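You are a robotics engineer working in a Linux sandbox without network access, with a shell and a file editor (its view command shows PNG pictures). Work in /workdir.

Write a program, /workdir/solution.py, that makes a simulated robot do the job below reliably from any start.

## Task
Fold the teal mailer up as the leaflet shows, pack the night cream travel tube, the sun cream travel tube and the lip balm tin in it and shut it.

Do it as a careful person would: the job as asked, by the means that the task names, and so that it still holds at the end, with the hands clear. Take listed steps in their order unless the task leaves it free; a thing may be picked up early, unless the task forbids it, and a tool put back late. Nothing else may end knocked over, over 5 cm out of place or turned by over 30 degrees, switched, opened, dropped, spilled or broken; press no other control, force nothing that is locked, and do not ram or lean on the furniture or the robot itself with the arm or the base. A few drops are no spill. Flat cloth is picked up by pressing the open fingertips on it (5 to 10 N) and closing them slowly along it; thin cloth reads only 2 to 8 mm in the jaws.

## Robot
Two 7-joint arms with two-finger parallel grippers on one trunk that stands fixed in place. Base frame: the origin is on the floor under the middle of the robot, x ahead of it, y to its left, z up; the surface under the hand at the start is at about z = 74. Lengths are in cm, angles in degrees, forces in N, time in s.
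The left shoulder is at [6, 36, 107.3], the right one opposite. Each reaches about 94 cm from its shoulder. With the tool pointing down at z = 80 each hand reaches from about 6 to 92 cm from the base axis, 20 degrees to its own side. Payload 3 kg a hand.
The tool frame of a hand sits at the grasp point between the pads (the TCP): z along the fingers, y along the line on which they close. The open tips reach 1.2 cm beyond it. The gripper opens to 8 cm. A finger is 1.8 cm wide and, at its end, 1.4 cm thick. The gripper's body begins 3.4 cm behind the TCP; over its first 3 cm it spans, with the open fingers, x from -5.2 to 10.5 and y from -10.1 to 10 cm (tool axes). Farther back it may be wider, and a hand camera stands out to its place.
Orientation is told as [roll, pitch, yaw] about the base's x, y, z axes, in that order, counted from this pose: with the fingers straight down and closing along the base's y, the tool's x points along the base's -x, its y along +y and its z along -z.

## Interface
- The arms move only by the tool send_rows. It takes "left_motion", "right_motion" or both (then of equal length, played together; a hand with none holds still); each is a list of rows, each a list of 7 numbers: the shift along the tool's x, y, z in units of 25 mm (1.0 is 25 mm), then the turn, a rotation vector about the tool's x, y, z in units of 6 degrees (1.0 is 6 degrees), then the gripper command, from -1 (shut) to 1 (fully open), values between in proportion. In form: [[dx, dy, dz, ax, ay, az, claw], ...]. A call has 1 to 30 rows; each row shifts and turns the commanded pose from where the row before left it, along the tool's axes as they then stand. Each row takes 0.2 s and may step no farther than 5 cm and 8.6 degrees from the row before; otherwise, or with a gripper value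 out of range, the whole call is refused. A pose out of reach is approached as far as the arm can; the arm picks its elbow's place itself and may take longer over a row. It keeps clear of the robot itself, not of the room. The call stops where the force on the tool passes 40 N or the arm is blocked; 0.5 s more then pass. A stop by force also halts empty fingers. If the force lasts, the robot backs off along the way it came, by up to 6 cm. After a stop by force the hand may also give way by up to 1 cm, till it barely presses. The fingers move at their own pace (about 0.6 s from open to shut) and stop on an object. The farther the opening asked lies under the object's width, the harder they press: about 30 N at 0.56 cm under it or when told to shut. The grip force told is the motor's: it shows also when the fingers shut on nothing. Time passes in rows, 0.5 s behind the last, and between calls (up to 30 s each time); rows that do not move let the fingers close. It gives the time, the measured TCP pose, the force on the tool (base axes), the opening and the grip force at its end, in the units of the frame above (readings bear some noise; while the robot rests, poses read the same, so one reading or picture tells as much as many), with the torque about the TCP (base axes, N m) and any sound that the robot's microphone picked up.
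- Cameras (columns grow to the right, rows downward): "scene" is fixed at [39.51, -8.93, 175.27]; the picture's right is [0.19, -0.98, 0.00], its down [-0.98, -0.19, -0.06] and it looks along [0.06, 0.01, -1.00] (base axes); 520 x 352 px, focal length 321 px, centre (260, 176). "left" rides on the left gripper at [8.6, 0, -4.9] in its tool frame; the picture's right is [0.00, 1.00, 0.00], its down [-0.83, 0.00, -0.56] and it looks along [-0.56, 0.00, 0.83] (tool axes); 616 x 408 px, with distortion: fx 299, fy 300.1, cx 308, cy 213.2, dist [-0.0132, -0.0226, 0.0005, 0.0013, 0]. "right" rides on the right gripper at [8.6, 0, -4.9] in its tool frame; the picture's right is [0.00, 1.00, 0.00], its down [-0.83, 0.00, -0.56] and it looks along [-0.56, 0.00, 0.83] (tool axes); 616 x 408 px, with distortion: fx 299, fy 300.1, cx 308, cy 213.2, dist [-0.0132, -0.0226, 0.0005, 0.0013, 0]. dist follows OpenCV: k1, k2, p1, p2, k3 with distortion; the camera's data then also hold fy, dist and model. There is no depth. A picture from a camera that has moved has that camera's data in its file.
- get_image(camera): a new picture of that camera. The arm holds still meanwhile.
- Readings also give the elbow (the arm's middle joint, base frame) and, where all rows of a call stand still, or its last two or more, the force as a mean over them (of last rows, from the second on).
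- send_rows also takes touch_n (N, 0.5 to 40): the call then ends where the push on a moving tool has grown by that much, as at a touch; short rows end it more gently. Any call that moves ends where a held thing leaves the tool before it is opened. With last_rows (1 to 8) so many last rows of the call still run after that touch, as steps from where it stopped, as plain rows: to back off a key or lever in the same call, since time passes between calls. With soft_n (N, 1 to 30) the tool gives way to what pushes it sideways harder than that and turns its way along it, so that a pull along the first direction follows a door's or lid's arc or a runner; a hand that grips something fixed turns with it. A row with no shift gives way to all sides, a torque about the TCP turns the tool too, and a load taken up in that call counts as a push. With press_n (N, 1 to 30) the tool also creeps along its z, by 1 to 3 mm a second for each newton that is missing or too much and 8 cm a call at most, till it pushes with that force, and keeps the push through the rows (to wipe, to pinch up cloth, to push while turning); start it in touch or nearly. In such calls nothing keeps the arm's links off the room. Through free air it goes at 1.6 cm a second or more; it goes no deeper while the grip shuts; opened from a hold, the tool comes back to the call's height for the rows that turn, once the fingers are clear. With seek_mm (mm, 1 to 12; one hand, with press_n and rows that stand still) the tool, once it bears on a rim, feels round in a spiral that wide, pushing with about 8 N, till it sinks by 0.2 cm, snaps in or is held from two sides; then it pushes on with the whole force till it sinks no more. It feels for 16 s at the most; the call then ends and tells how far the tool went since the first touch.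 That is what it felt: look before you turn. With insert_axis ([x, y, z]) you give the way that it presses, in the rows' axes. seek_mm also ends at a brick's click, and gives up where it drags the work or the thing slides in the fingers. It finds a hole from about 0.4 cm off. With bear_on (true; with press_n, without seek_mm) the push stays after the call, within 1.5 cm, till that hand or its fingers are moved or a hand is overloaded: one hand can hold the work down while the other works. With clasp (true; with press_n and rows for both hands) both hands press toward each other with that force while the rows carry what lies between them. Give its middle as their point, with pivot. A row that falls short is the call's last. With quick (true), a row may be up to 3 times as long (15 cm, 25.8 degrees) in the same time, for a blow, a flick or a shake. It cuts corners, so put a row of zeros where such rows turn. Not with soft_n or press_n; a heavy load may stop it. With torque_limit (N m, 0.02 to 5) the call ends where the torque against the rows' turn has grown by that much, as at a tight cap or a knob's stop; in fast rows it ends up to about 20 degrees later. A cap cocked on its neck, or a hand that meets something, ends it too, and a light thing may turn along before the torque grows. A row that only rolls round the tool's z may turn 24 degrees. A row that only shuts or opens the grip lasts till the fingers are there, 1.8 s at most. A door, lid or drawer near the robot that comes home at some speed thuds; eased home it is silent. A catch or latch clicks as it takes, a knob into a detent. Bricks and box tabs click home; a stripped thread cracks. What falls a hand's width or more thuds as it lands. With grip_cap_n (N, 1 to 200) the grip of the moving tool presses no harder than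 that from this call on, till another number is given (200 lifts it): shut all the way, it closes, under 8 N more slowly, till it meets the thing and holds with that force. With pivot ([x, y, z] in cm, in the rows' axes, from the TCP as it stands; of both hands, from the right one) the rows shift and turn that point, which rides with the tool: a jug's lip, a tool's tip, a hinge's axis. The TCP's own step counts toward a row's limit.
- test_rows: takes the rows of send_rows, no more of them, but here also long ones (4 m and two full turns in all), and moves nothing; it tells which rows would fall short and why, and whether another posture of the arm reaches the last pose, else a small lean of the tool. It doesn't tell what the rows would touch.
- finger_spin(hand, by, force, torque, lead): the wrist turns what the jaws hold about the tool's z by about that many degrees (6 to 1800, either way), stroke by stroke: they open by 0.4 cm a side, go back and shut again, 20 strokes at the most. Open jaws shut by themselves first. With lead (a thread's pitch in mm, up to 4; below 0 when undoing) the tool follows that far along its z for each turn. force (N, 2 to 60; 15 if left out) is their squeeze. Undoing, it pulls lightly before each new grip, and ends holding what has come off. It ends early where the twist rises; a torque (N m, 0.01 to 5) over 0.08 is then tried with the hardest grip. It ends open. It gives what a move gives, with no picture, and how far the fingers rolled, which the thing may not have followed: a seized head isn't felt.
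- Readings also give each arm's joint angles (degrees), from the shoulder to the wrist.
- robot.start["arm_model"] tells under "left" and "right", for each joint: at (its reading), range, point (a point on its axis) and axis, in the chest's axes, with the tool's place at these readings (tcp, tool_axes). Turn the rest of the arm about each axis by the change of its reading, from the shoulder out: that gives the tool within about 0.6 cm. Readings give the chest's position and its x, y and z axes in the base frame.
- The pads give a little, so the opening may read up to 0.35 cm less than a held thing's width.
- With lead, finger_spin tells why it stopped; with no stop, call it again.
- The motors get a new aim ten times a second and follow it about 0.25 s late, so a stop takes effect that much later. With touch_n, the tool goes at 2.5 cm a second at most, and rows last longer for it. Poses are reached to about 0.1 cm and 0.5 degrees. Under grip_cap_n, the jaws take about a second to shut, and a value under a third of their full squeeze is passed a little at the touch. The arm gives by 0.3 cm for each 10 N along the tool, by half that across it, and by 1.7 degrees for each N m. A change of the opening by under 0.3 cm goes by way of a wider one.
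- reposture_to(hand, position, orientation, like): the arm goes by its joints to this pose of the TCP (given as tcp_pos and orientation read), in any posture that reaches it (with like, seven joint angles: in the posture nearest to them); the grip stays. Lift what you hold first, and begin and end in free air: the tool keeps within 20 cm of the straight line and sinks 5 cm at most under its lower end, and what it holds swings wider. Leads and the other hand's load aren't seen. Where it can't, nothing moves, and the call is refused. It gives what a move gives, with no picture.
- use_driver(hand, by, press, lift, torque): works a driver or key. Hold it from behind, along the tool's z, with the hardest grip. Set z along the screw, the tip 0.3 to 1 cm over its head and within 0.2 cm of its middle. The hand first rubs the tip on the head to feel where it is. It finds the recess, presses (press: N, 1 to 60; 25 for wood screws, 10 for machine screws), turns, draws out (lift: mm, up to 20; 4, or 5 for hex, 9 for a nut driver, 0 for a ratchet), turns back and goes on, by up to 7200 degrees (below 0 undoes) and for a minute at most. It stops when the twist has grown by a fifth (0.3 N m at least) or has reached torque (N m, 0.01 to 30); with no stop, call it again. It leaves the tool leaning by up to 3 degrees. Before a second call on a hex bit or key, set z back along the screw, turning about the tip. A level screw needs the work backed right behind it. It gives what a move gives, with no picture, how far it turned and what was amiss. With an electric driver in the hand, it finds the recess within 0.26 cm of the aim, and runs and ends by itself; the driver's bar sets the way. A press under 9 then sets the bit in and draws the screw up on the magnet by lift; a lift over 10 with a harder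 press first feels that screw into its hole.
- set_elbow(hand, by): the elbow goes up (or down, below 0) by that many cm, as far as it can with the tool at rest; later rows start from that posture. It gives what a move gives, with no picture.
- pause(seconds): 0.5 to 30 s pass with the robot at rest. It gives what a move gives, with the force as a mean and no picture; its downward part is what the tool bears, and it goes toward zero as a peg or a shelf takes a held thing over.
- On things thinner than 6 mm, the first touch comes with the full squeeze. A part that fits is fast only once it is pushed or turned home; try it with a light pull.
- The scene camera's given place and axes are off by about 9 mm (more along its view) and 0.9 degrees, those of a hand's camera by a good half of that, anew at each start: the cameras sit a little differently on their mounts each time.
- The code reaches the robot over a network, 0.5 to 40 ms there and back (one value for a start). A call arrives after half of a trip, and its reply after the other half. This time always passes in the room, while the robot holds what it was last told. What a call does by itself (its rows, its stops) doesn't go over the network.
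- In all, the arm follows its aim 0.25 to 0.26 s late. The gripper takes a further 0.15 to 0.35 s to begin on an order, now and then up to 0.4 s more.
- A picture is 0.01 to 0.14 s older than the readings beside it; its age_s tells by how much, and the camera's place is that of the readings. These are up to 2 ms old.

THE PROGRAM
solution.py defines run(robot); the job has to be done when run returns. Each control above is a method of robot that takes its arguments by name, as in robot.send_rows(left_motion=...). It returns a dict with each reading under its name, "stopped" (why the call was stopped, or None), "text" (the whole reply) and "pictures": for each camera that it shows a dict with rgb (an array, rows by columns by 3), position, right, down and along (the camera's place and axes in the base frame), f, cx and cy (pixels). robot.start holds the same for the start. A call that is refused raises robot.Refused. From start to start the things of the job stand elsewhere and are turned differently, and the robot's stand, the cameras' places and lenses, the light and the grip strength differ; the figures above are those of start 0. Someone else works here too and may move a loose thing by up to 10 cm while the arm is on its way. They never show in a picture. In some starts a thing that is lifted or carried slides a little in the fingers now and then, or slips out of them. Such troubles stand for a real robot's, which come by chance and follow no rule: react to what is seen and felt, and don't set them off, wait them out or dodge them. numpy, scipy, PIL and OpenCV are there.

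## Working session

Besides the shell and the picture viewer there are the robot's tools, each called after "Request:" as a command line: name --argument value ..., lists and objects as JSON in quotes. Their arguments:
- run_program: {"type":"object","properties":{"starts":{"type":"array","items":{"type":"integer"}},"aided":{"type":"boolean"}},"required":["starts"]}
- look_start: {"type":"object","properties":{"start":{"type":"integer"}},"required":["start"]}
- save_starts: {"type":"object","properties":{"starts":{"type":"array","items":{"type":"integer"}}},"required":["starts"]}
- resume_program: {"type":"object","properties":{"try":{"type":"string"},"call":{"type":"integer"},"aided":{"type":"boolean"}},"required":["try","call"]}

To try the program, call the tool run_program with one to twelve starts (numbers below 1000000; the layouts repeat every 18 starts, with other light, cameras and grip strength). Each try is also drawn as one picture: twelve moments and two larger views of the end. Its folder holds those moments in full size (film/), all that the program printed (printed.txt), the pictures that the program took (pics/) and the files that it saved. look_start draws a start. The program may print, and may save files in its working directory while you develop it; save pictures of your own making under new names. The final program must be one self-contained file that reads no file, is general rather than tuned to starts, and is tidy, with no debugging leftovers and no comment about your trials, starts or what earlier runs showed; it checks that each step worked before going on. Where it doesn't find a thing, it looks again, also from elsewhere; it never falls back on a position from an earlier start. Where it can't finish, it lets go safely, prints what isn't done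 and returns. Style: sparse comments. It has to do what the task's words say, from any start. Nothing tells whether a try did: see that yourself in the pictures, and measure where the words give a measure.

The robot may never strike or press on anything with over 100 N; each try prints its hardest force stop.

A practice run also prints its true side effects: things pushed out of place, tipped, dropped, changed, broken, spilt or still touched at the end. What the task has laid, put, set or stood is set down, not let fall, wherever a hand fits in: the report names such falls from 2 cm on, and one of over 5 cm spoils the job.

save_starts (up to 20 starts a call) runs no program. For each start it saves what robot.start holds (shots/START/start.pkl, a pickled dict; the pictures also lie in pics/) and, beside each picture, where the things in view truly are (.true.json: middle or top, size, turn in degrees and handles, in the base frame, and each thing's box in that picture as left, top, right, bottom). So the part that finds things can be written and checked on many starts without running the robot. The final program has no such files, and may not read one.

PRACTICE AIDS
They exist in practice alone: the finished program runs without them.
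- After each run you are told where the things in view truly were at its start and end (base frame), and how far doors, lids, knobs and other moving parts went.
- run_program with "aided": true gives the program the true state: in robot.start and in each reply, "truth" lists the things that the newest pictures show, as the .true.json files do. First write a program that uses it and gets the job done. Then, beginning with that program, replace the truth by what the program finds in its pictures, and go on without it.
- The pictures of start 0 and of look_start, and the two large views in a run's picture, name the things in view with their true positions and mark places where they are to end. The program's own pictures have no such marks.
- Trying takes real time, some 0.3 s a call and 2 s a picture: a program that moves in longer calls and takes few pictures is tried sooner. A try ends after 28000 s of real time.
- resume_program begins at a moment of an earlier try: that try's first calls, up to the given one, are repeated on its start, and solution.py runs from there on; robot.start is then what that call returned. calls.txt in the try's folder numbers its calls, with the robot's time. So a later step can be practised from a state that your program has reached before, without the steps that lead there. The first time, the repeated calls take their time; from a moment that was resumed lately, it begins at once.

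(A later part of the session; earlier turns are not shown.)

```bash
cd /workdir && cat src/90_job.py
```

```text
def ears(s):
    return [('back ear', s), ('front ear', s)]


def side(s):
    return [('outer', s), ('top', s), ('inner', s)]


class Job:
    # Poses for a round of pictures: x, y to the hand's side, height, heading of the camera, lean.
    ROUND = ((44, 21, 34, 180, 0), (55, 25, 30, 90, 0), (58, 21, 30, 0, 0), (55, 22, 19, 90, -22), (52, 30, 17, 90, 20))

    def __init__(self, robot):
        self.H = Hands(robot)
        self.fixes = {h: np.zeros(7) for h in SIDE}
        self.box, self.table, self.z = None, None, 74.0
        self.guesses, self.creases = [], []
        self.items, self.packed, self.regripped = {}, set(), set()
        self.left_to_do = ['folding the mailer', *(f'packing the {name}' for name in SLOTS), 'shutting the lid']

    def snap(self, h):
        return View(h, self.H.call('get_image', camera=h)['pictures'][h], self.H.width(h), self.fixes[h])

    def pictures(self, x, y, z, swing, tilt, middle=0):
        """Takes a picture with each hand, from poses that mirror each other."""
        poses = {h: (vec(x, middle + y * s, self.z + z), lean(level(s * swing), tilt)) for h, s in SIDE.items()}
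        self.H.move({h: [(*pose, None), (*pose, 8)] for h, pose in poses.items()}, miss=np.inf)
        if swing == 90 and not tilt:
            for h, pose in poses.items():
                self.H.straighten(h, *pose)
        return [self.snap(h) for h in SIDE]

    def survey(self):
        """Finds the blank, and by it the errors of the hand cameras; then the table and the items."""
        views = self.pictures(*self.ROUND[0])
        for pose in self.ROUND[1:3] + (None,):
            box = locate(views, search(views, Frame((60, 0, self.z), 0), 27, range(-180, 180, 10), 3))
            if box.misfit < .1:
                break
            if pose is None:
                raise GiveUp('the blank was not found')
            views += self.pictures(*pose)
        for pose in self.ROUND[len(views) // 2:]:
            views += self.pictures(*pose, np.clip(box.world(MIDDLE)[1], -8, 8))
        box = refine(views, box, fixes=[*self.fixes.values()], widths=(12, 8, 5, 3, 2, 1.2, .8, .8), height=1)
        self.items = {name: item for name in SLOTS if (item := find_item(views, name, box.origin[2]))}
        self.z = self.feel_table(box, Table(views, box, self.items.values()))
        self.box = refine(views, box.moved((self.z - box.origin[2]) * Z), fixes=[*self.fixes.values()], widths=(3, 2, 1.2, .8, .8))
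        self.items = {name: item for name in SLOTS if (item := find_item(views, name, self.z))}
        self.table = Table(views, self.box, self.items.values())
        self.home = Frame((max(54, self.table.edge.origin[0] + 9), 0, self.z), -90)
        log('survey z %.2f vision %.2f edge' % (self.z, box.origin[2]), self.table.edge.origin[0], self.table.edge.yaw, self.box.fit)  #DBG
        report(self, 'survey')  #DBG

    def feel_table(self, box, table):
        taken = np.vstack([*spots(box, BORDERS), *spots(box, FACES), *(spine(*named) for named in self.items.items())])
        places = [vec(x, y, table.z) for x in range(46, 68, 2) for y in range(18, 50, 2)]
        p = max(places, key=lambda p: min(apart(p, taken) - 3, table.room(p, standing=True)[0], 7) - abs(p[1] - 30) / 50)
        self.H.go('left', (p + 14 * Z, lean(Y), 0), *eased(p + 1.8 * Z, lean(Y), 0), may_stop=True)
        touched = not self.H.go('left', (p + .5 * Z, lean(Y), 0), step=.05, touch_n=4)
        z = self.H.point('left')[2]
        log('   felt', touched, z, self.H.force('left'))  #DBG
        self.H.away({'left': 16 * Z})
        return z if touched and abs(z - table.z) < .45 else table.z

    def expect(self, *outcomes, also=()):
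        """Notes what the next action should do to the creases, the likeliest outcome first."""
        self.guesses = [self.box.bent(angles) for angles in (*outcomes, {})]
        self.creases = list(dict.fromkeys([*outcomes[0], *also]))

    def look(self):
        """Finds the mailer and the angles of the creases that were worked on."""
        guesses, self.guesses = self.guesses or [self.box], []
        x, y, _ = guesses[0].world((0, 3, 0))
        views = self.pictures(np.clip(x - 6, 46, 62), 26, 30, 90, 0, np.clip(y, -10, 10))
        for pose in (self.ROUND[0], self.ROUND[2], None):
            self.box = best_fit(views, guesses, self.creases)
            report(self, 'look')  #DBG
            if self.box.misfit < .06:
                return
            if pose:
                views += self.pictures(*pose)
                guesses += [search(views, self.box, 21, range(-180, 180, 12), 3)]
        raise GiveUp('the mailer does not look as it should')

    def draw_back(self):
        """Lets go and takes both hands out of the box."""
        H = self.H
        for h in sorted(SIDE, key=lambda h: h in list(H.loads)[:1]):
            H.aim[h] = H.pose(h)
            if H.aim[h][0][2] < self.z + 25:
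                try:
                    H.away({h: .3 * Z})
                    H.stay(h, 3, min(H.width(h) + 2, 8))
                    H.away({h: -8 * H.aim[h][1][:, 2]}, step=1)
                    H.away({h: max(self.z + 24 - H.aim[h][0][2], 1) * Z}, step=2)
                except Trouble as trouble:
                    print(f'The {h} hand is hindered: {trouble}')

    def attempt(self, what, act):
        log('==', what, 't=%.0f' % self.H.read['time_s'])  #DBG
        try:
            act()
            self.look()
        except Trouble as trouble:
            print(f'Trouble with {what}: {trouble}')
            log('!! trouble', str(trouble)[:70]); st(self.H, 'trouble', self.box)  #DBG
            self.draw_back()
            self.look()

    def until(self, what, done, act, tries=4):
        """Acts and looks until the check holds."""
        for _ in range(tries):
            if done():
                return
            self.attempt(what, act)
        if not done():
            raise GiveUp(f'{what} did not succeed')

    def is_at(self, goal, reach, turn):
        miss = abs(goal.local(self.box.origin))
        return bool((miss[:2] < reach).all() and abs(wrap(self.box.yaw - goal.yaw)) < turn)

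    def locked(self, s):
        return min(map(self.box.angle, ('front', 'back', ('outer', s)))) > 78 and sum(map(self.box.angle, side(s))) > 235

    def bring(self, goal, reach=(2.5, 2), turn=5):
        def act():
            self.guesses = [Frame(goal.origin, goal.yaw, self.box.angles), self.box]
            drag(self.H, self.box, goal, not self.locked(1))

        for slack in (1, 1.2, 1.6, 2):
            if self.is_at(goal, slack * vec(*reach), slack * turn):
                return
            self.attempt('moving the mailer', act)
        raise Trouble('the mailer could not be moved into place')

    def find(self, name, views=()):
        """Looks for an item in these pictures, then from all round."""
        item = find_item(views, name, self.z)
        for pose in ((55, 25, 30, 90, 0), (44, 36, 32, 180, 0), (64, 36, 30, 0, 0), (44, 16, 34, 180, 0), (55, 44, 32, 90, -12)):
            if item is None:
                self.draw_back()
                item = find_item(self.pictures(*pose), name, self.z)
        if item is None:
            raise GiveUp(f'the {name} was not found')
        self.items[name] = item
        report_item(self, name)  #DBG
        return item

    def others(self, name):
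        return np.vstack([99 * Y, *(spine(other, item) for other, item in self.items.items() if other not in {name, *self.packed})])

    def pick(self, name):
        """Grips an item after a last look from above; gives the hand and where the item lies in the tool frame."""
        H, item = self.H, self.items.get(name) or self.find(name)
        for _ in range(4):
            h = 'left' if item.origin[1] > 0 else 'right'
            p, R = grip_pose(h, name, item, self.others(name))
            H.go(h, *[(p + 13 * Z, R, 7)] * 2)
            before, item = item, self.find(name, [self.snap(h)])
            if norm(item.origin - before.origin) < 2.5 and norm(H.aim[h][0] - p) < 14:
                break
        p, R = grip_pose(h, name, item, self.others(name))
        H.go(h, (p + 3 * Z, R, 7))
        if not H.go(h, (p, R, 7), step=.5, touch_n=6):
            raise Trouble(f'a finger came down on the {name}')
        H.stay(h, 5, 0)
        held(self, h, name, 'gripped')  #DBG
        self.check_grip(h, name)
        return h, R.T @ (item.origin - H.pose(h)[0]) * (1, 0, 1)

    def check_grip(self, h, name):
        if abs(self.H.width(h) - ITEMS[name][2]) > .7:
            raise Trouble(f'the {name} is not in the fingers')

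    def park(self, name, sweep):
        H = self.H
        h, inside = self.pick(name)
        item, others = self.items[name], self.others(name)
        place, R = parking_place(name, item, others, sweep, self.table), lean(-X)
        up = (1 if apart(np.linspace(item.origin, place.origin, 20), others) > 10 else 3.2) * Z
        p = place.origin - R @ inside
        H.go(h, (H.aim[h][0] + up, H.aim[h][1], 0), (p + up, R, 0), (p + .1 * Z, R, 0), step=2)
        held(self, h, name, 'parked')  #DBG
        self.check_grip(h, name)
        H.stay(h, 3, 7)
        H.go(h, *[(p + 13 * Z, R, 7)] * 2)
        self.find(name, [self.snap(h)])

    def clear_items(self, goal):
        for name in SLOTS:
            if name not in self.items:
                self.find(name)
        sweep = np.linspace(self.box.world(MIDDLE), goal.world(MIDDLE), 8)
        for name in sorted(SLOTS, key=lambda name: -abs(self.items[name].origin[1])):
            self.until(f'clearing the {name} away', lambda: abs(self.items[name].origin[1]) > 35.5 and apart(self.items[name].origin, sweep) > 31.5,
                       lambda: self.park(name, sweep), 4)

    def push_to(self, goal):
        def stroke():
            to, places = plan_push(self.box, goal, self.table)
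            log('   push to', to.origin, to.yaw, places)  #DBG
            self.guesses = [between(self.box, to, t).bent(self.box.angles) for t in (1, .5, 0)]
            push_blank(self.H, self.box, to, places)

        self.until('pushing the blank to the table edge', lambda: self.is_at(goal, (2.5, .6), 4), stroke, 16)

    def fold_walls(self):
        edge = self.table.edge
        at_front, at_back = Frame(edge.world((8.6, 0, 0)), edge.yaw - 90), Frame((min(edge.origin[0] + 14, 55), 2, self.z), -155)

        def front():
            self.push_to(at_front)
            self.expect({'front': 70})
            fold_front(self.H, self.box)

        def back():
            self.bring(at_back, (1.5, 1.9), 4)
            self.expect({'back': 65}, also=['front', 'lid'])
            fold_back(self.H, self.box)

        self.clear_items(at_front)
        self.until('the front wall', lambda: self.box.angle('front') > 55, front)
        self.until('the back wall', lambda: self.box.angle('back') > 52, back)

    def fold_ears(self, h):
        s = -SIDE[h]

        def act():
            self.bring(self.home)
            self.expect(dict.fromkeys(ears(s), 74), also=['front', 'back'])
            hold_front(self.H, OTHER[h], self.box, -5.4 * s, 28)
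            for name, way in zip(ears(s), (back_ear_way, front_ear_way)):
                if self.box.angle(name) < 55:
                    self.H.go(h, *way(self.box, s), step=1.5)
                    st(self.H, name[0], self.box, [h])  #DBG
            self.H.away({h: self.box.R @ vec(10 * s, 0, 8)})
            release_front(self.H, OTHER[h], self.box, True)

        self.until(f'the {h} ears', lambda: min(map(self.box.angle, ears(s))) > 55, act)

    def fold_sides(self):
        H = self.H

        def rolled(s):
            self.expect(dict.fromkeys(['front', 'back', *ears(s), *side(s)], 89), dict(zip(side(s), (48, 39, 62))), also=ears(-s))

        def loosen():
            self.bring(self.home)
            self.expect({('outer', 1): 45}, also=['front', 'back'])
            hold_front(H, 'left', self.box, -5)
            lift_side(H, 'right', self.box)
            H.go('right', *raise_way(self.box, 1, (75, 60, 45, 38)), across(self.box, 1, 21, -1.5, 12, 20, 0, 1.4))
            release_front(H, 'left', self.box, True)

        def first():
            self.until('loosening the right side', lambda: self.box.angle(('outer', 1)) > 28, loosen)
            self.bring(self.home)
            rolled(1)
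            hold_front(H, 'right', self.box, 0, tilt=0)
            brace(H, self.box)
            release_front(H, 'right', self.box, False)
            roll_side(H, 'right', self.box)
            H.away({'left': 1.5 * Z})
            H.away({'left': self.box.R @ vec(-8, 0, 6)})

        def second():
            self.bring(self.home)
            rolled(-1)
            hold_front(H, 'right', self.box, 5)
            roll_side(H, 'left', self.box)
            release_front(H, 'right', self.box, False)

        for name, s, act in (('right', 1, first), ('left', -1, second)):
            clicks = H.clicks + 2
            try:
                self.until(f'the {name} side wall', lambda: self.locked(s) and H.clicks >= clicks, act)
            except GiveUp:
                if not self.locked(s):
                    raise
                print(f'The {name} side wall stands, but its tabs were not heard to click.')

    def inspect(self, name):
        """Looks into the box, notes whether the item is in it and gives the places that are taken."""
        h = 'left' if SLOTS[name][0] < 0 else 'right'
        self.H.go(h, *[self.box.put((SLOTS[name][0] / 2, -1.5, z), lean(-Y, 3)) for z in (14, 12)], (*self.box.put((0, -1.5, 12), lean(-Y, 3))[:2], 8))
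        view = self.snap(h)
        areas = {other: covered(view, self.box, other) for other in SLOTS}
        known = sum(AREAS[other] for other in self.packed - {name} if ITEMS[other][1] is ITEMS[name][1])
        log('   inspect', name, len(areas[name]) / 9, known)  #DBG
        if len(areas[name]) / 9 > known + .45 * AREAS[name]:
            self.packed.add(name)
        return h, np.unique(np.vstack([*areas.values()]), axis=0)

    def put_in(self, name, x, y):
        H, box, R = self.H, self.box, lean(-Y, 3)
        h, inside = self.pick(name)
        source, gripped = H.aim[h], seat(self.snap(h), name)
        outside, floor = -SIDE[h] * 20, 2.63 - inside[2]

        def pose(x, y, z):
            return box.put((x, y, z), R, 0, inside)

        def height():
            return box.local(H.point(h, inside))[2]

        def firm():
            self.check_grip(h, name)
            now = seat(self.snap(h), name)
            held(self, h, name, 'seat %d %d' % (gripped, now))  #DBG
            return abs(now - gripped) < 12 or name in self.regripped

        low = 1.2 if apart(np.linspace(self.items[name].origin, box.world((outside, -2, 0)), 20), self.others(name)) > 10 else 3.2
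        H.go(h, (source[0] + low * Z, source[1], 0), pose(outside * 1.15, -2, low), step=2)
        self.check_grip(h, name)
        H.go(h, pose(outside, -2, 7.3), pose(x, min(y, -1), 7.3), pose(x, y - .2, 6.6), step=2)
        for shift in (0, .5, -.5):
            if not firm():
                break
            H.go(h, pose(x, y + shift, 6.6))
            H.go(h, pose(x, y + shift, floor), step=.5, touch_n=6)
            held(self, h, name, 'in')  #DBG
            self.check_grip(h, name)
            if height() < floor + 1.1:
                H.stay(h, 3, H.width(h) + .9)
                H.go(h, box.put((x, min(y - .5, -1), 10), R))
                return h
            H.away({h: (6.6 - height()) * Z})
        self.regripped.add(name)
        H.go(h, pose(x, min(y, -1), 8.5), pose(outside, -2, 8.5), (source[0] + 3.5 * Z, source[1], 0), step=2)
        H.go(h, (*source, 0), step=.5, touch_n=4)
        raise Trouble(f'the {name} was put back, as it did not go in cleanly')

    def pack(self, name):
        def act():
            self.bring(self.home)
            self.creases = ['lid']
            h, taken = self.inspect(name)
            if name not in self.packed:
                self.H.go(h, self.box.put((-26 * SIDE[h], -3, 22), lean(-Y)))
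                used = self.put_in(name, *free_slot(name, taken))
                if used != h:
                    self.H.go(used, self.box.put((-26 * SIDE[used], -3, 22), lean(-Y)))
                self.inspect(name)

        self.until(f'packing the {name}', lambda: name in self.packed, act, 5)

    def fold_wing(self, h):
        wing = 'wing', -SIDE[h]

        def act():
            self.bring(self.home)
            self.expect({wing: 96}, also=['lid'])
            hold_front(self.H, OTHER[h], self.box, .5 * SIDE[h], 6, 2.7)
            fold_wing(self.H, h, self.box)
            self.H.go(h, self.box.put((-26 * SIDE[h], -4, 29), lean(-SIDE[h] * X)))
            release_front(self.H, OTHER[h], self.box, False)

        self.until(f'the {h} wing', lambda: self.box.angle(wing) > 86, act)

    def shut(self):
        def act():
            if self.box.angle('lid') < 12:
                self.bring(self.home, (2.5, 1.5), 4)
            self.expect({'lid': 90, 'tuck': 90}, {'lid': 80, 'tuck': 50}, {'lid': 47, 'tuck': 45}, {'lid': 20, 'tuck': 40})
            upright = self.box.angle('lid') < 36
            if upright:
                fold_tuck(self.H, self.box)
            shut_lid(self.H, self.box, upright)

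        self.until('the lid', lambda: self.box.angle('lid') > 84 and self.box.angle('tuck') > 78, act, 4)

    def work(self):
        self.survey()
        self.fold_walls()
        for h in SIDE:
            self.fold_ears(h)
        self.fold_sides()
        self.left_to_do.pop(0)
        for name in SLOTS:
            self.pack(name)
            self.left_to_do.pop(0)
        for h in SIDE:
            self.fold_wing(h)
        self.shut()


def run(robot):
    job = Job(robot)
    try:
        job.work()
        print('The mailer is folded, packed and shut.')
        log('DONE t=%.0f' % job.H.read['time_s'])  #DBG
    except (GiveUp, Trouble) as reason:
        log('GIVE UP', reason)  #DBG
        job.draw_back()
        print(f'Stopped: {reason}. Not done: {", ".join(job.left_to_do)}.')
```

```bash
cd /workdir && Q=1 dev/L 065 '*' '!!|GIVE|DONE|FORCE|SHORT|heard|ARMS' 200
```

```text
## 065_start20 322 652.1 s get_image
!! trouble stopped in row 5 (right hand): the held thing left the tool; the comma
 (210) heard: click, click
 (230) the left forearm leant on something, up to 18 N | stopped in row 13 (right hand): the arm was blocked (forearm on the other arm); the commanded pose is now the measured one | ARMS gap 0.1 l5 l5
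!! trouble stopped in row 13 (right hand): the arm was blocked (forearm on the ot
 (231) the left forearm leant on something, up to 12 N | ARMS gap 0.1 l5 l5 | q [29,27,2,128,1,24,29] [69,33,-33,130,87,36,-126]
 (232) the left forearm leant on something, up to 4 N | ARMS gap 0.1 l5 l5 | q [29,27,2,128,1,24,29] [69,33,-33,130,87,36,-126]
 (233) stopped in row 1 (left hand): the arm was blocked (arm near the other arm); the commanded pose is now the measured one | ARMS gap 0.1 l5 l5 | q [29,27,2,128,1,24,29] [69,33,-33,130,87,36,-126]
 (234) the right forearm leant on something, up to 7 N | ARMS gap 0.0 l5 l5 | q [29,27,2,128,1,24,29] [69,32,-34,130,86,35,-125]
 (235) the right forearm leant on something, up to 10 N | ARMS gap 0.1 l5 l5 | q [29,27,2,128,1,24,29] [69,32,-34,130,86,36,-125]
 (251) ARMS gap 0.6 l5 l5 | q [29,32,2,126,-2,22,32] [69,33,-34,130,87,36,-127]
 (252) ARMS gap 1.2 l5 l5 | q [29,31,1,127,-2,22,31] [69,33,-34,130,87,36,-127]
 (253) ARMS gap 1.5 l5 l5 | q [28,31,1,127,-2,22,31] [69,33,-34,130,87,36,-127]
 (254) ARMS gap 1.5 l5 l5 | q [28,31,1,127,-2,22,31] [69,33,-34,130,87,36,-127]
 (255) ARMS gap 1.5 l5 l5 | q [28,31,1,127,-2,22,31] [69,33,-34,130,87,36,-127]
 (256) ARMS gap 1.5 l5 l5 | q [28,31,1,127,-2,22,31] [69,33,-34,130,87,36,-127]
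 (257) ARMS gap 1.8 l5 l5 | q [28,33,1,126,-2,20,31] [69,33,-33,130,87,36,-127]
 (258) ARMS gap 1.9 l5 l5 | q [28,33,1,126,-2,21,31] [69,33,-33,130,87,36,-127]
 (259) ARMS gap 1.9 l5 l5 | q [28,33,1,126,-2,20,31] [69,33,-33,130,87,36,-127]
 (260) ARMS gap 1.8 l5 l5 | q [28,33,1,126,-2,21,30] [69,33,-33,130,87,36,-127]
 (261) ARMS gap 1.3 l5 l5 | q [28,31,1,127,-2,22,31] [69,33,-33,130,87,36,-127]
 (262) ARMS gap 1.2 l5 l5 | q [28,31,1,127,-2,22,31] [69,33,-33,130,87,36,-127]
 (263) ARMS gap 1.2 l5 l5 | q [28,31,1,127,-2,22,31] [69,33,-33,130,87,36,-127]
 (264) ARMS gap 1.3 l5 l5 | q [28,31,1,127,-2,22,31] [69,33,-33,130,87,36,-127]
 (265) ARMS gap 1.9 l5 l5 | q [28,33,1,126,-2,20,31] [69,33,-33,130,87,36,-127]
 (266) ARMS gap 1.8 l5 l5 | q [28,33,1,126,-2,21,31] [69,33,-33,130,87,36,-127]
 (267) ARMS gap 1.9 l5 l5 | q [28,33,1,126,-2,20,31] [69,33,-33,130,87,36,-127]
 (268) ARMS gap 1.8 l5 l5 | q [28,33,1,126,-2,21,31] [69,33,-33,130,87,36,-127]
 (269) ARMS gap 1.3 l5 l5 | q [28,31,1,127,-2,22,31] [69,33,-33,130,87,36,-127]
 (270) ARMS gap 1.3 l5 l5 | q [28,31,1,127,-2,22,30] [69,33,-33,130,87,36,-127]
 (271) ARMS gap 1.3 l5 l5 | q [28,31,1,127,-2,22,30] [69,33,-33,130,87,36,-127]
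 (272) ARMS gap 1.4 l5 l5 | q [28,31,1,127,-2,22,31] [69,33,-33,130,87,36,-127]
 (273) ARMS gap 1.9 l5 l5 | q [28,33,1,126,-2,21,31] [69,33,-33,130,87,36,-127]
 (274) ARMS gap 1.9 l5 l5 | q [28,33,1,126,-2,21,31] [69,33,-33,130,87,36,-127]
 (275) ARMS gap 1.9 l5 l5 | q [28,33,1,126,-2,21,30] [69,33,-33,130,87,36,-127]
 (276) ARMS gap 1.7 l5 l5 | q [28,33,1,126,-2,21,30] [69,33,-33,130,87,35,-127]
 (277) ARMS gap 1.3 l5 l5 | q [29,31,1,127,-2,22,31] [69,33,-33,130,87,35,-127]
 (278) ARMS gap 1.5 l5 l5 | q [28,31,2,127,-2,21,31] [69,33,-33,130,87,35,-127]
 (279) ARMS gap 1.5 l5 l5 | q [28,31,2,127,-2,21,31] [69,33,-33,130,87,35,-127]
 (280) ARMS gap 1.5 l5 l5 | q [28,31,2,127,-2,21,31] [69,33,-33,130,87,35,-127]
 (281) ARMS gap 2.0 l5 l5 | q [28,33,1,126,-2,20,31] [69,33,-33,130,87,36,-127]
 (282) ARMS gap 1.9 l5 l5 | q [28,33,1,126,-2,20,31] [69,33,-33,130,87,35,-127]
 (283) ARMS gap 1.9 l5 l5 | q [28,33,1,126,-2,20,31] [69,33,-33,130,87,36,-127]
 (284) ARMS gap 1.8 l5 l5 | q [28,33,2,127,-2,21,31] [69,33,-33,130,87,35,-127]
 (285) ARMS gap 1.4 l5 l5 | q [28,31,2,127,-2,22,30] [69,33,-33,130,87,35,-127]
 (286) ARMS gap 1.3 l5 l5 | q [28,31,1,127,-2,22,31] [69,33,-33,130,87,35,-127]
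 (287) ARMS gap 1.3 l5 l5 | q [28,31,1,127,-2,22,31] [69,33,-33,130,87,35,-127]
 (288) ARMS gap 1.3 l5 l5 | q [28,31,1,127,-2,22,31] [69,33,-33,130,87,35,-127]
 (289) ARMS gap 1.8 l5 l5 | q [28,33,1,126,-2,21,31] [69,33,-33,130,87,35,-127]
 (290) ARMS gap 1.8 l5 l5 | q [28,33,1,126,-2,21,31] [69,33,-33,130,87,35,-127]
 (291) ARMS gap 1.9 l5 l5 | q [28,33,1,126,-2,21,31] [69,33,-33,130,87,35,-127]
 (292) ARMS gap 1.6 l5 l5 | q [28,33,1,126,-2,21,31] [69,33,-33,130,87,35,-127]
 (293) ARMS gap 1.7 l5 l5 | q [28,33,1,126,-2,21,31] [69,33,-33,130,87,35,-127]
 (294) ARMS gap 1.1 l5 l5 | q [28,20,2,129,-1,31,30] [69,33,-33,130,87,35,-127]
 (295) ARMS gap 1.1 l5 l5 | q [28,20,2,129,-1,31,30] [69,33,-33,130,86,35,-126]
 (296) ARMS gap 1.1 l5 l5 | q [28,20,2,129,-1,31,30] [69,33,-33,130,86,35,-126]
 (311) the left forearm leant on something, up to 16 N | stopped in row 12 (right hand): the arm was blocked; the commanded pose is now the measured one | ARMS gap 0.0 l5 l5 | q [28,27,2,127,6,23,24] 
!! trouble stopped in row 12 (right hand): the arm was blocked; the commanded pos
 (312) the left forearm leant on something, up to 6 N | ARMS gap 0.1 l5 l5 | q [27,27,3,128,6,23,24] [52,29,-16,130,79,28,-124]
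 (313) the left forearm leant on something, up to 6 N | ARMS gap 0.1 l5 l5 | q [27,27,3,128,6,23,24] [52,29,-16,130,79,28,-124]
 (315) ARMS gap 1.4 body l5 | q [27,5,3,127,5,46,26] [52,29,-16,130,79,28,-124]
 (316) ARMS gap 1.4 body l5 | q [27,6,3,127,5,46,26] [52,28,-16,130,78,28,-124]
 (317) ARMS gap 1.4 body l5 | q [27,6,3,127,5,46,26] [52,28,-16,130,78,28,-124]
GIVE UP the left side wall did not succeed
## 065_start22 436 827.8 s get_image
!! trouble stopped in row 5 (right hand): the held thing left the tool; the comma
 (244) heard: click, click
 (266) ARMS gap 0.8 l5 l5 | q [23,33,6,123,-9,24,33] [62,32,-26,128,84,32,-123]
 (267) ARMS gap 1.4 l5 l5 | q [22,32,6,124,-8,24,32] [62,32,-26,128,84,32,-123]
 (268) ARMS gap 1.7 l5 l5 | q [22,32,6,124,-8,24,32] [62,32,-26,128,84,32,-123]
 (269) ARMS gap 1.7 l5 l5 | q [22,32,6,125,-9,24,32] [62,32,-26,128,84,32,-123]
 (270) ARMS gap 1.7 l5 l5 | q [22,32,6,125,-9,24,32] [62,32,-26,128,84,32,-123]
 (271) ARMS gap 1.7 l5 l5 | q [22,32,6,125,-9,24,32] [62,32,-26,128,84,32,-123]
 (276) ARMS gap 1.5 l5 l5 | q [22,32,6,124,-8,24,32] [62,32,-26,128,84,32,-124]
 (277) ARMS gap 1.5 l5 l5 | q [22,32,6,124,-8,24,32] [62,32,-26,128,84,32,-124]
 (278) ARMS gap 1.5 l5 l5 | q [22,32,6,124,-8,24,32] [62,32,-26,128,84,32,-124]
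 (279) ARMS gap 1.5 l5 l5 | q [22,32,6,125,-8,24,32] [62,32,-26,128,84,32,-124]
 (284) ARMS gap 1.5 l5 l5 | q [21,32,6,124,-8,24,31] [62,32,-26,128,84,32,-124]
 (285) ARMS gap 1.7 l5 l5 | q [21,32,7,125,-8,23,31] [62,32,-26,128,84,32,-124]
 (286) ARMS gap 1.7 l5 l5 | q [21,32,7,125,-8,23,31] [62,32,-26,128,84,32,-124]
 (287) ARMS gap 1.7 l5 l5 | q [21,32,7,125,-8,23,31] [62,32,-26,128,84,32,-124]
 (292) ARMS gap 1.7 l5 l5 | q [21,32,6,125,-8,23,31] [62,32,-26,128,84,32,-124]
 (293) ARMS gap 1.7 l5 l5 | q [21,32,6,125,-8,23,31] [62,32,-26,128,84,32,-124]
 (294) ARMS gap 1.7 l5 l5 | q [21,32,6,125,-8,23,31] [62,32,-26,128,84,32,-124]
 (295) ARMS gap 1.7 l5 l5 | q [21,32,6,125,-8,23,31] [62,32,-26,128,84,32,-124]
 (300) ARMS gap 1.6 l5 l5 | q [22,32,6,125,-8,23,31] [62,32,-26,128,84,32,-124]
 (301) ARMS gap 1.5 l5 l5 | q [22,32,6,124,-8,24,32] [62,32,-26,128,84,32,-124]
 (302) ARMS gap 1.5 l5 l5 | q [22,32,6,124,-8,24,32] [62,32,-26,128,84,32,-124]
 (303) ARMS gap 1.5 l5 l5 | q [22,32,6,124,-8,24,32] [62,32,-26,128,84,32,-124]
 (304) stopped in row 4 (left hand): FORCE at 40 N
 (305) ARMS gap 2.0 l5 l5 | q [23,34,5,124,-9,22,32] [62,32,-26,128,84,32,-124]
 (307) ARMS gap 1.9 l5 l5 | q [23,34,5,124,-9,22,32] [62,32,-26,128,84,32,-124]
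 (308) ARMS gap 2.0 l5 l5 | q [23,34,5,124,-9,22,32] [62,32,-26,128,84,32,-124]
 (309) ARMS gap 1.2 l5 l5 | q [21,22,8,126,-6,32,30] [62,32,-26,128,84,32,-123]
 (310) ARMS gap 1.1 l5 l5 | q [21,22,8,126,-6,32,30] [62,31,-26,128,83,32,-122]
 (311) ARMS gap 1.1 l5 l5 | q [21,22,8,126,-6,32,30] [62,31,-26,128,83,32,-122]
 (326) ARMS gap 0.7 l5 l5 | q [22,33,7,123,-9,25,34] [67,34,-31,127,86,34,-124]
 (327) ARMS gap 1.4 l5 l5 | q [21,32,7,124,-9,24,33] [67,34,-31,127,86,34,-124]
 (328) ARMS gap 1.6 l5 l5 | q [21,32,7,124,-9,24,33] [67,34,-31,127,86,34,-124]
 (329) ARMS gap 1.6 l5 l5 | q [21,32,7,124,-9,24,33] [67,34,-31,127,86,34,-124]
 (330) ARMS gap 1.6 l5 l5 | q [21,32,7,124,-9,24,33] [67,34,-31,127,86,34,-124]
 (331) ARMS gap 1.6 l5 l5 | q [21,32,7,124,-9,24,33] [67,34,-31,127,86,34,-124]
 (336) ARMS gap 1.7 l5 l5 | q [21,32,6,125,-9,24,32] [67,34,-31,128,86,34,-124]
 (337) ARMS gap 1.8 l5 l5 | q [21,32,6,125,-9,23,32] [67,34,-31,128,86,34,-124]
 (338) ARMS gap 1.8 l5 l5 | q [21,32,6,125,-9,23,32] [67,34,-31,127,86,34,-124]
 (339) ARMS gap 1.8 l5 l5 | q [21,32,6,125,-9,23,32] [67,34,-31,127,86,34,-124]
 (340) stopped in row 4 (left hand): FORCE at 40 N
 (344) ARMS gap 1.8 l5 l5 | q [21,32,6,125,-9,23,32] [67,34,-31,127,86,34,-124]
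 (345) ARMS gap 1.8 l5 l5 | q [21,32,6,125,-9,23,32] [67,34,-31,127,86,34,-124]
 (346) ARMS gap 1.8 l5 l5 | q [21,32,6,125,-9,23,32] [67,34,-31,127,86,34,-124]
 (347) ARMS gap 1.7 l5 l5 | q [21,32,6,125,-9,23,32] [67,34,-31,127,86,34,-124]
 (352) ARMS gap 1.7 l5 l5 | q [22,32,6,125,-8,24,33] [67,34,-31,127,86,34,-124]
 (353) ARMS gap 1.7 l5 l5 | q [22,32,6,125,-8,24,33] [67,34,-31,127,86,34,-124]
 (354) ARMS gap 1.7 l5 l5 | q [22,32,6,125,-8,24,33] [67,34,-31,127,86,34,-124]
 (355) ARMS gap 1.7 l5 l5 | q [22,32,6,125,-8,24,33] [67,34,-31,127,86,34,-124]
 (360) ARMS gap 1.7 l5 l5 | q [22,32,6,125,-8,24,32] [67,34,-31,127,86,34,-124]
 (361) ARMS gap 1.7 l5 l5 | q [22,32,6,125,-8,24,32] [67,34,-31,127,86,34,-124]
 (362) ARMS gap 1.7 l5 l5 | q [22,32,6,125,-8,24,32] [67,34,-31,127,86,34,-124]
 (363) ARMS gap 1.7 l5 l5 | q [22,32,6,125,-8,24,32] [67,34,-31,127,86,34,-124]
 (369) ARMS gap 1.5 l5 l5 | q [20,22,8,127,-6,32,30] [67,34,-31,128,86,34,-124]
 (370) ARMS gap 1.2 l5 l5 | q [20,22,8,127,-6,32,30] [67,33,-32,128,85,34,-123]
 (371) ARMS gap 1.3 l5 l5 | q [20,22,8,127,-6,32,30] [67,33,-32,128,85,34,-124]
 (387) ARMS gap 0.5 l5 l5 | q [24,33,5,123,-7,24,33] [25,30,12,129,65,16,-116]
 (388) ARMS gap 1.2 l5 l5 | q [23,33,5,124,-7,24,32] [25,30,12,129,65,16,-116]
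 (389) ARMS gap 1.6 l5 l5 | q [22,32,5,124,-7,24,32] [25,30,11,129,65,16,-116]
 (390) ARMS gap 1.5 l5 l5 | q [23,32,5,124,-7,24,32] [25,30,11,129,65,16,-116]
 (391) ARMS gap 1.5 l5 l5 | q [23,32,5,124,-7,24,32] [25,30,11,129,65,16,-116]
 (392) ARMS gap 1.5 l5 l5 | q [23,32,5,124,-7,24,32] [25,30,11,129,65,16,-116]
 (394) ARMS gap 1.9 l5 l5 | q [23,34,5,123,-7,22,32] [25,30,12,129,65,16,-116]
 (395) ARMS gap 2.0 l5 l5 | q [23,35,5,123,-7,22,32] [25,30,12,129,65,16,-116]
 (396) ARMS gap 1.9 l5 l5 | q [23,34,5,124,-7,22,32] [25,30,12,129,65,16,-116]
 (397) ARMS gap 1.5 l5 l5 | q [23,32,5,124,-7,24,31] [25,30,12,129,65,16,-116]
 (398) ARMS gap 1.6 l5 l5 | q [22,32,5,125,-7,23,32] [25,30,12,129,65,16,-116]
 (399) ARMS gap 1.5 l5 l5 | q [22,32,5,125,-7,23,32] [25,30,12,129,65,16,-116]
 (400) ARMS gap 1.5 l5 l5 | q [22,32,5,124,-7,23,31] [25,30,12,129,65,16,-116]
 (401) stopped in row 4 (left hand): FORCE at 40 N
 (405) ARMS gap 1.5 l5 l5 | q [23,32,5,124,-7,24,32] [25,30,12,129,65,16,-116]
 (406) ARMS gap 1.5 l5 l5 | q [23,32,5,124,-7,24,32] [25,30,12,129,65,16,-116]
 (407) ARMS gap 1.5 l5 l5 | q [23,32,5,124,-7,24,32] [25,30,12,129,65,16,-116]
 (408) ARMS gap 1.5 l5 l5 | q [23,32,5,124,-7,24,32] [25,30,12,129,65,16,-116]
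 (410) ARMS gap 2.0 l5 l5 | q [23,34,4,124,-7,22,32] [25,30,12,129,65,16,-116]
 (412) ARMS gap 1.8 l5 l5 | q [23,34,4,124,-7,22,32] [25,30,12,129,65,16,-116]
 (413) ARMS gap 1.4 l5 l5 | q [22,32,5,124,-7,24,31] [25,30,12,129,65,16,-116]
 (414) ARMS gap 1.4 l5 l5 | q [22,32,5,124,-7,24,31] [25,30,12,129,65,16,-116]
 (415) ARMS gap 1.4 l5 l5 | q [22,32,5,124,-7,24,31] [25,30,12,129,65,16,-116]
 (416) ARMS gap 1.4 l5 l5 | q [22,32,5,124,-7,24,31] [25,30,12,129,65,16,-116]
 (419) ARMS gap 1.9 l5 l5 | q [23,35,5,123,-7,22,31] [25,30,12,129,65,16,-116]
 (420) ARMS gap 1.9 l5 l5 | q [23,34,5,124,-7,23,31] [25,30,12,129,65,16,-116]
 (421) ARMS gap 1.5 l5 l5 | q [22,32,5,124,-6,24,31] [25,30,12,129,65,16,-116]
 (422) ARMS gap 1.6 l5 l5 | q [23,32,5,124,-7,23,32] [25,30,12,129,65,16,-116]
 (423) ARMS gap 1.6 l5 l5 | q [23,32,5,124,-7,23,32] [25,30,12,129,65,16,-116]
 (424) ARMS gap 1.6 l5 l5 | q [23,32,5,124,-7,23,32] [25,30,12,129,65,16,-116]
 (428) ARMS gap 2.0 l5 l5 | q [23,34,4,124,-7,22,32] [25,30,12,129,65,16,-116]
 (430) ARMS gap 1.7 l5 l5 | q [22,22,6,127,-4,32,30] [25,30,12,129,65,16,-116]
 (431) ARMS gap 1.5 l5 l5 | q [22,22,7,127,-4,32,30] [25,29,11,130,64,16,-115]
 (432) ARMS gap 1.5 l5 l5 | q [22,22,7,127,-4,32,30] [25,29,11,130,64,16,-115]
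GIVE UP the left side wall did not succeed
## 065_start24 346 721.4 s get_image
!! trouble stopped in row 5 (right hand): the held thing left the tool; the comma
!! trouble stopped in row 5 (right hand): the held thing left the tool; the comma
 (272) heard: click, click
 (293) the left forearm leant on something, up to 17 N | stopped in row 13 (right hand): the arm was blocked; the commanded pose is now the measured one | ARMS gap -0.0 l5 l5 | q [23,28,5,126,-8,26,35
!! trouble stopped in row 13 (right hand): the arm was blocked; the commanded pos
 (294) the left forearm leant on something, up to 6 N | ARMS gap 0.1 l5 l5 | q [21,28,8,126,-9,26,35] [47,30,-10,128,76,25,-121]
 (295) ARMS gap 0.2 l5 l5 | q [21,28,8,126,-9,26,35] [47,30,-10,128,76,25,-121]
 (296) stopped in row 2 (left hand): the arm was blocked (arm near the other arm); the commanded pose is now the measured one | ARMS gap 0.1 l5 l5 | q [21,28,8,126,-9,26,35] [47,30,-10,128,76,25,-121]
 (297) ARMS gap -0.1 l5 l5 | q [21,28,8,126,-9,26,35] [47,29,-10,128,75,25,-120]
 (298) ARMS gap 0.1 l5 l5 | q [21,28,8,126,-9,26,35] [47,29,-10,128,76,25,-121]
 (314) the left forearm leant on something, up to 14 N | stopped in row 13 (right hand): the arm was blocked; the commanded pose is now the measured one | ARMS gap -0.1 l5 l5 | q [23,28,6,126,-6,25,33
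!! trouble stopped in row 13 (right hand): the arm was blocked; the commanded pos
 (315) the left forearm leant on something, up to 4 N | ARMS gap -0.1 l5 l5 | q [22,28,6,126,-6,25,32] [46,30,-9,127,74,25,-120]
 (316) ARMS gap 0.0 l5 l5 | q [22,28,6,127,-5,25,33] [46,30,-9,127,74,25,-120]
 (317) stopped in row 1 (left hand): the arm was blocked (arm near the other arm); the commanded pose is now the measured one | ARMS gap 0.1 l5 l5 | q [22,28,6,127,-5,25,33] [46,30,-9,127,74,25,-120]
 (318) ARMS gap -0.0 l5 l5 | q [22,28,6,127,-5,25,33] [46,30,-9,127,73,25,-118]
 (319) the right forearm leant on something, up to 6 N | ARMS gap 0.0 l5 l5 | q [22,28,6,127,-5,25,33] [46,29,-9,127,74,25,-119]
 (335) the left forearm leant on something, up to 11 N | stopped in row 13 (right hand): the arm was blocked; the commanded pose is now the measured one | ARMS gap -0.0 l5 l5 | q [22,28,6,127,-1,24,28
!! trouble stopped in row 13 (right hand): the arm was blocked; the commanded pos
 (336) the left forearm leant on something, up to 10 N | ARMS gap 0.2 l5 l5 | q [20,28,8,127,-2,24,29] [45,30,-8,127,74,25,-121]
 (337) ARMS gap 0.2 l5 l5 | q [20,28,8,128,-2,24,29] [45,30,-8,127,74,25,-121]
 (339) ARMS gap 1.7 body l5 | q [18,6,10,126,2,47,26] [45,30,-8,127,74,25,-121]
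 (340) ARMS gap 1.7 body l5 | q [18,6,10,126,2,47,26] [45,30,-8,127,73,25,-120]
 (341) ARMS gap 1.7 body l5 | q [18,6,10,126,2,47,26] [45,30,-8,127,73,25,-120]
GIVE UP the left side wall did not succeed
## 065_start26 143 261.3 s get_image
 (96) stopped in row 3 (left hand): FORCE at 40 N
 (98) stopped in row 3 (left hand): FORCE at 40 N
 (118) stopped in row 4 (left hand): FORCE at 40 N
!! trouble stopped in row 4 (left hand): FORCE a
 (132) stopped in row 4 (left hand): FORCE at 40 N
!! trouble stopped in row 4 (left hand): FORCE a
GIVE UP the front wall did not succeed
## 065_start27 334 685.8 s get_image
!! trouble stopped in row 5 (right hand): the held thing left the tool; the comma
 (221) heard: click, click
 (242) ARMS gap 0.8 l5 l5 | q [26,30,4,129,-6,21,33] [31,28,8,132,73,16,-122]
 (243) ARMS gap 1.3 l5 l5 | q [26,30,4,130,-5,21,32] [31,28,8,132,73,17,-122]
 (244) ARMS gap 1.8 l5 l5 | q [25,30,4,130,-5,20,32] [31,28,8,132,73,17,-122]
 (245) ARMS gap 1.7 l5 l5 | q [25,30,4,130,-5,20,32] [31,28,8,132,73,17,-122]
 (246) ARMS gap 1.8 l5 l5 | q [25,30,4,130,-5,20,32] [31,28,8,132,73,17,-122]
 (247) ARMS gap 1.7 l5 l5 | q [25,30,4,130,-5,20,32] [31,28,8,132,73,17,-122]
 (252) ARMS gap 1.7 l5 l5 | q [25,29,4,130,-5,21,31] [31,28,8,132,73,16,-122]
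 (253) ARMS gap 1.8 l5 l5 | q [25,29,4,130,-5,21,31] [31,28,8,132,73,16,-122]
 (254) ARMS gap 1.8 l5 l5 | q [25,29,4,130,-5,21,31] [31,28,8,132,73,16,-122]
 (255) ARMS gap 1.8 l5 l5 | q [25,29,4,130,-5,21,32] [31,28,8,132,73,16,-122]
 (260) ARMS gap 1.7 l5 l5 | q [25,29,4,130,-5,20,31] [31,28,8,132,73,16,-122]
 (261) ARMS gap 1.7 l5 l5 | q [25,29,4,130,-5,20,32] [31,28,8,132,73,16,-122]
 (262) ARMS gap 1.7 l5 l5 | q [25,29,4,130,-5,20,32] [31,28,8,132,73,16,-122]
 (263) ARMS gap 1.6 l5 l5 | q [25,29,4,130,-5,20,32] [31,28,8,132,73,16,-122]
 (268) ARMS gap 1.7 l5 l5 | q [25,30,4,130,-5,21,32] [31,28,8,132,73,16,-122]
 (269) ARMS gap 1.6 l5 l5 | q [25,29,4,130,-5,21,32] [31,28,8,132,73,16,-122]
 (270) ARMS gap 1.5 l5 l5 | q [25,29,4,130,-5,21,32] [31,28,8,132,73,16,-122]
 (271) ARMS gap 1.6 l5 l5 | q [25,29,4,130,-5,21,32] [31,28,8,132,73,16,-122]
 (276) ARMS gap 1.7 l5 l5 | q [25,30,4,130,-5,20,32] [31,28,8,132,73,16,-121]
 (277) ARMS gap 1.8 l5 l5 | q [25,30,4,130,-5,20,32] [31,28,8,132,73,16,-122]
 (278) ARMS gap 1.8 l5 l5 | q [25,30,4,130,-5,20,32] [31,28,8,132,73,16,-122]
 (279) ARMS gap 1.7 l5 l5 | q [25,29,4,130,-5,20,32] [31,28,8,132,73,16,-122]
 (285) ARMS gap 1.6 l5 l5 | q [24,18,5,132,-3,29,30] [31,28,8,132,73,16,-122]
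 (286) ARMS gap 1.6 l5 l5 | q [24,18,5,132,-3,29,30] [31,27,8,132,73,17,-121]
 (287) ARMS gap 1.5 l5 l5 | q [24,18,5,132,-3,29,30] [31,27,8,132,73,17,-121]
 (302) the left forearm leant on something, up to 15 N | stopped in row 13 (right hand): the arm was blocked; the commanded pose is now the measured one | ARMS gap 0.0 l5 l5 | q [26,26,4,131,3,22,26] 
!! trouble stopped in row 13 (right hand): the arm was blocked; the commanded pos
 (303) the left forearm leant on something, up to 6 N | ARMS gap 0.1 l5 l5 | q [25,25,5,131,3,22,26] [35,28,3,132,74,18,-121]
 (304) the left forearm leant on something, up to 6 N | ARMS gap 0.0 l5 l5 | q [25,25,5,131,3,22,26] [35,28,3,131,74,18,-121]
 (306) ARMS gap 1.8 body l5 | q [24,3,5,130,4,45,26] [35,28,3,131,74,18,-121]
 (307) ARMS gap 1.9 body l5 | q [24,3,5,130,4,45,26] [36,27,3,132,74,18,-120]
 (308) ARMS gap 1.9 body l5 | q [24,3,5,130,4,45,26] [36,27,3,132,74,18,-120]
 (324) the left forearm leant on something, up to 19 N | stopped in row 13 (right hand): the arm was blocked (forearm on the other arm); the commanded pose is now the measured one | ARMS gap -0.0 l5 l
!! trouble stopped in row 13 (right hand): the arm was blocked (forearm on the ot
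 (325) the left forearm leant on something, up to 5 N | ARMS gap 0.0 l5 l5 | q [24,26,6,131,0,22,28] [34,27,5,131,74,18,-121]
 (326) the left forearm leant on something, up to 7 N | ARMS gap -0.0 l5 l5 | q [24,26,6,130,0,22,28] [34,27,5,131,74,18,-121]
 (327) the left forearm leant on something, up to 10 N | stopped in row 2 (left hand): the arm was blocked (arm near the other arm); the commanded pose is now the measured one | ARMS gap -0.0 l5 l5 | 
 (328) the right forearm leant on something, up to 10 N | ARMS gap -0.1 l5 l5 | q [24,26,6,130,0,22,28] [34,27,4,132,73,18,-120]
 (329) the right forearm leant on something, up to 11 N | ARMS gap 0.0 l5 l5 | q [24,26,6,131,0,22,28] [34,27,5,132,74,18,-121]
GIVE UP the left side wall did not succeed
## 065_start28 372 742.5 s get_image
 (195) heard: click, click
 (215) ARMS gap 0.8 l5 l5 | q [30,30,1,128,-1,22,33] [41,28,-4,131,76,22,-125]
 (216) ARMS gap 1.2 l5 l5 | q [29,30,1,129,-1,21,32] [41,28,-4,130,76,22,-125]
 (217) ARMS gap 1.2 l5 l5 | q [28,29,2,130,0,21,31] [42,28,-4,130,76,22,-125]
 (218) ARMS gap 1.1 l5 l5 | q [28,29,2,130,-1,21,31] [42,28,-4,130,76,22,-125]
 (219) ARMS gap 1.4 l5 l5 | q [28,29,1,130,-1,21,31] [41,28,-4,130,76,22,-125]
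 (220) ARMS gap 1.4 l5 l5 | q [28,29,1,130,-1,21,31] [41,28,-4,130,76,22,-125]
 (221) heard: click, click | ARMS gap 1.8 l5 l5 | q [29,31,1,130,-1,19,32] [41,28,-4,130,76,22,-125]
 (222) ARMS gap 1.9 l5 l5 | q [29,30,1,130,-1,19,32] [41,28,-4,131,76,22,-125]
 (223) ARMS gap 1.8 l5 l5 | q [29,31,1,129,-1,19,32] [41,28,-4,131,76,22,-125]
 (224) ARMS gap 1.8 l5 l5 | q [29,31,1,130,-1,19,32] [41,28,-4,131,76,22,-125]
 (225) ARMS gap 1.5 l5 l5 | q [28,19,2,132,-1,29,31] [41,28,-4,131,76,22,-125]
 (226) ARMS gap 1.4 l5 l5 | q [28,19,2,131,-1,30,31] [42,27,-4,131,75,23,-124]
 (227) ARMS gap 1.4 l5 l5 | q [28,19,2,131,-1,30,31] [42,27,-4,131,75,23,-124]
!! trouble the lip balm tin is not in the fingers
 (364) ARMS gap 1.9 body blk | q [28,43,-1,93,28,69,-74] [96,42,-51,136,-24,-6,81]
 (365) ARMS gap 1.4 body blk | q [29,40,-1,98,28,63,-74] [96,42,-51,136,-24,-7,81]
DONE t=742
## 065_start29 323 661.1 s get_image
!! trouble stopped in row 5 (right hand): the held thing left the tool; the comma
 (252) heard: click, click
 (272) the left forearm leant on something, up to 20 N | stopped in row 13 (right hand): the arm was blocked (forearm on the other arm); the commanded pose is now the measured one | ARMS gap 0.1 l5 l5
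!! trouble stopped in row 13 (right hand): the arm was blocked (forearm on the ot
 (273) ARMS gap 0.1 l5 l5 | q [24,27,6,128,-3,24,30] [72,34,-35,129,88,36,-125]
 (274) ARMS gap 0.1 l5 l5 | q [24,27,6,128,-3,24,30] [72,34,-35,129,88,36,-125]
 (275) stopped in row 1 (left hand): the arm was blocked (arm near the other arm); the commanded pose is now the measured one | ARMS gap 0.1 l5 l5 | q [24,27,6,128,-3,24,30] [72,34,-35,129,88,36,-124]
 (276) the right forearm leant on something, up to 6 N | ARMS gap 0.1 l5 l5 | q [24,27,6,128,-3,24,30] [72,33,-35,129,88,36,-124]
 (277) the right forearm leant on something, up to 5 N | ARMS gap 0.1 l5 l5 | q [24,27,6,128,-3,24,30] [72,33,-35,129,87,36,-124]
 (293) the left forearm leant on something, up to 25 N | stopped in row 13 (right hand): the arm was blocked; the commanded pose is now the measured one | ARMS gap -0.0 l5 l5 | q [27,28,3,127,-5,25,33
!! trouble stopped in row 13 (right hand): the arm was blocked; the commanded pos
 (294) stopped in row 1 (left hand): the arm was blocked (arm near the other arm); the commanded pose is now the measured one | ARMS gap -0.0 l5 l5 | q [27,28,3,127,-5,25,33] [71,34,-36,129,88,37,-125
 (295) the right forearm leant on something, up to 8 N | ARMS gap -0.1 l5 l5 | q [27,28,3,127,-5,25,33] [72,34,-36,129,87,37,-124]
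 (296) the right forearm leant on something, up to 8 N | ARMS gap 0.1 l5 l5 | q [27,28,3,127,-5,25,33] [71,34,-36,129,88,37,-125]
 (312) the left forearm leant on something, up to 23 N | stopped in row 13 (right hand): the arm was blocked; the commanded pose is now the measured one | ARMS gap 0.1 l5 l5 | q [23,28,7,127,-2,24,30]
!! trouble stopped in row 13 (right hand): the arm was blocked; the commanded pos
 (313) ARMS gap 0.1 l5 l5 | q [22,27,7,128,-2,24,30] [71,34,-35,129,87,36,-124]
 (314) ARMS gap 0.1 l5 l5 | q [22,27,7,128,-2,24,30] [71,34,-35,129,87,36,-124]
 (315) ARMS gap 1.9 body l5 | q [21,16,8,129,0,33,28] [71,34,-35,129,87,36,-124]
 (316) ARMS gap 0.9 body l5 | q [20,5,9,126,2,46,27] [71,34,-35,129,87,36,-124]
 (317) ARMS gap 0.8 body l5 | q [20,6,9,126,2,47,27] [71,34,-35,129,86,36,-124]
 (318) ARMS gap 0.8 body l5 | q [20,6,9,126,2,47,27] [71,34,-35,129,86,36,-124]
GIVE UP the left side wall did not succeed
## 065_start30 354 718.2 s get_image
 (184) heard: click, click
 (205) ARMS gap 0.7 l5 l5 | q [26,32,4,124,-6,24,34] [38,29,-2,129,73,22,-122]
 (206) ARMS gap 1.1 l5 l5 | q [25,32,4,125,-6,24,33] [38,29,-2,128,72,22,-122]
 (207) ARMS gap 1.4 l5 l5 | q [24,32,5,126,-5,23,32] [38,29,-2,128,73,22,-122]
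 (208) ARMS gap 1.4 l5 l5 | q [24,32,5,126,-5,23,32] [38,29,-2,128,73,22,-122]
 (209) ARMS gap 1.6 l5 l5 | q [25,32,4,125,-6,24,33] [38,29,-2,128,73,22,-122]
 (210) heard: click, click | ARMS gap 1.7 l5 l5 | q [25,32,4,125,-6,23,33] [38,29,-2,128,73,22,-122]
 (211) ARMS gap 1.9 l5 l5 | q [25,33,4,125,-6,22,33] [38,29,-2,128,73,22,-122]
 (212) ARMS gap 2.0 l5 l5 | q [25,32,4,125,-6,22,33] [38,29,-2,129,72,22,-122]
 (213) ARMS gap 1.9 l5 l5 | q [25,33,4,125,-6,22,33] [38,29,-2,128,73,22,-122]
 (214) ARMS gap 1.9 l5 l5 | q [25,33,4,125,-6,22,33] [38,29,-2,129,73,22,-122]
 (215) ARMS gap 1.3 l5 l5 | q [24,22,6,127,-4,32,32] [38,29,-2,129,73,22,-122]
 (216) ARMS gap 1.3 l5 l5 | q [24,22,6,127,-4,32,31] [38,28,-2,129,72,22,-122]
 (217) ARMS gap 1.3 l5 l5 | q [24,22,6,127,-4,32,31] [38,28,-2,129,72,22,-122]
 (347) ARMS gap 1.4 body blk | q [20,43,10,95,19,62,-70] [96,42,-52,136,-25,-6,84]
DONE t=718
```

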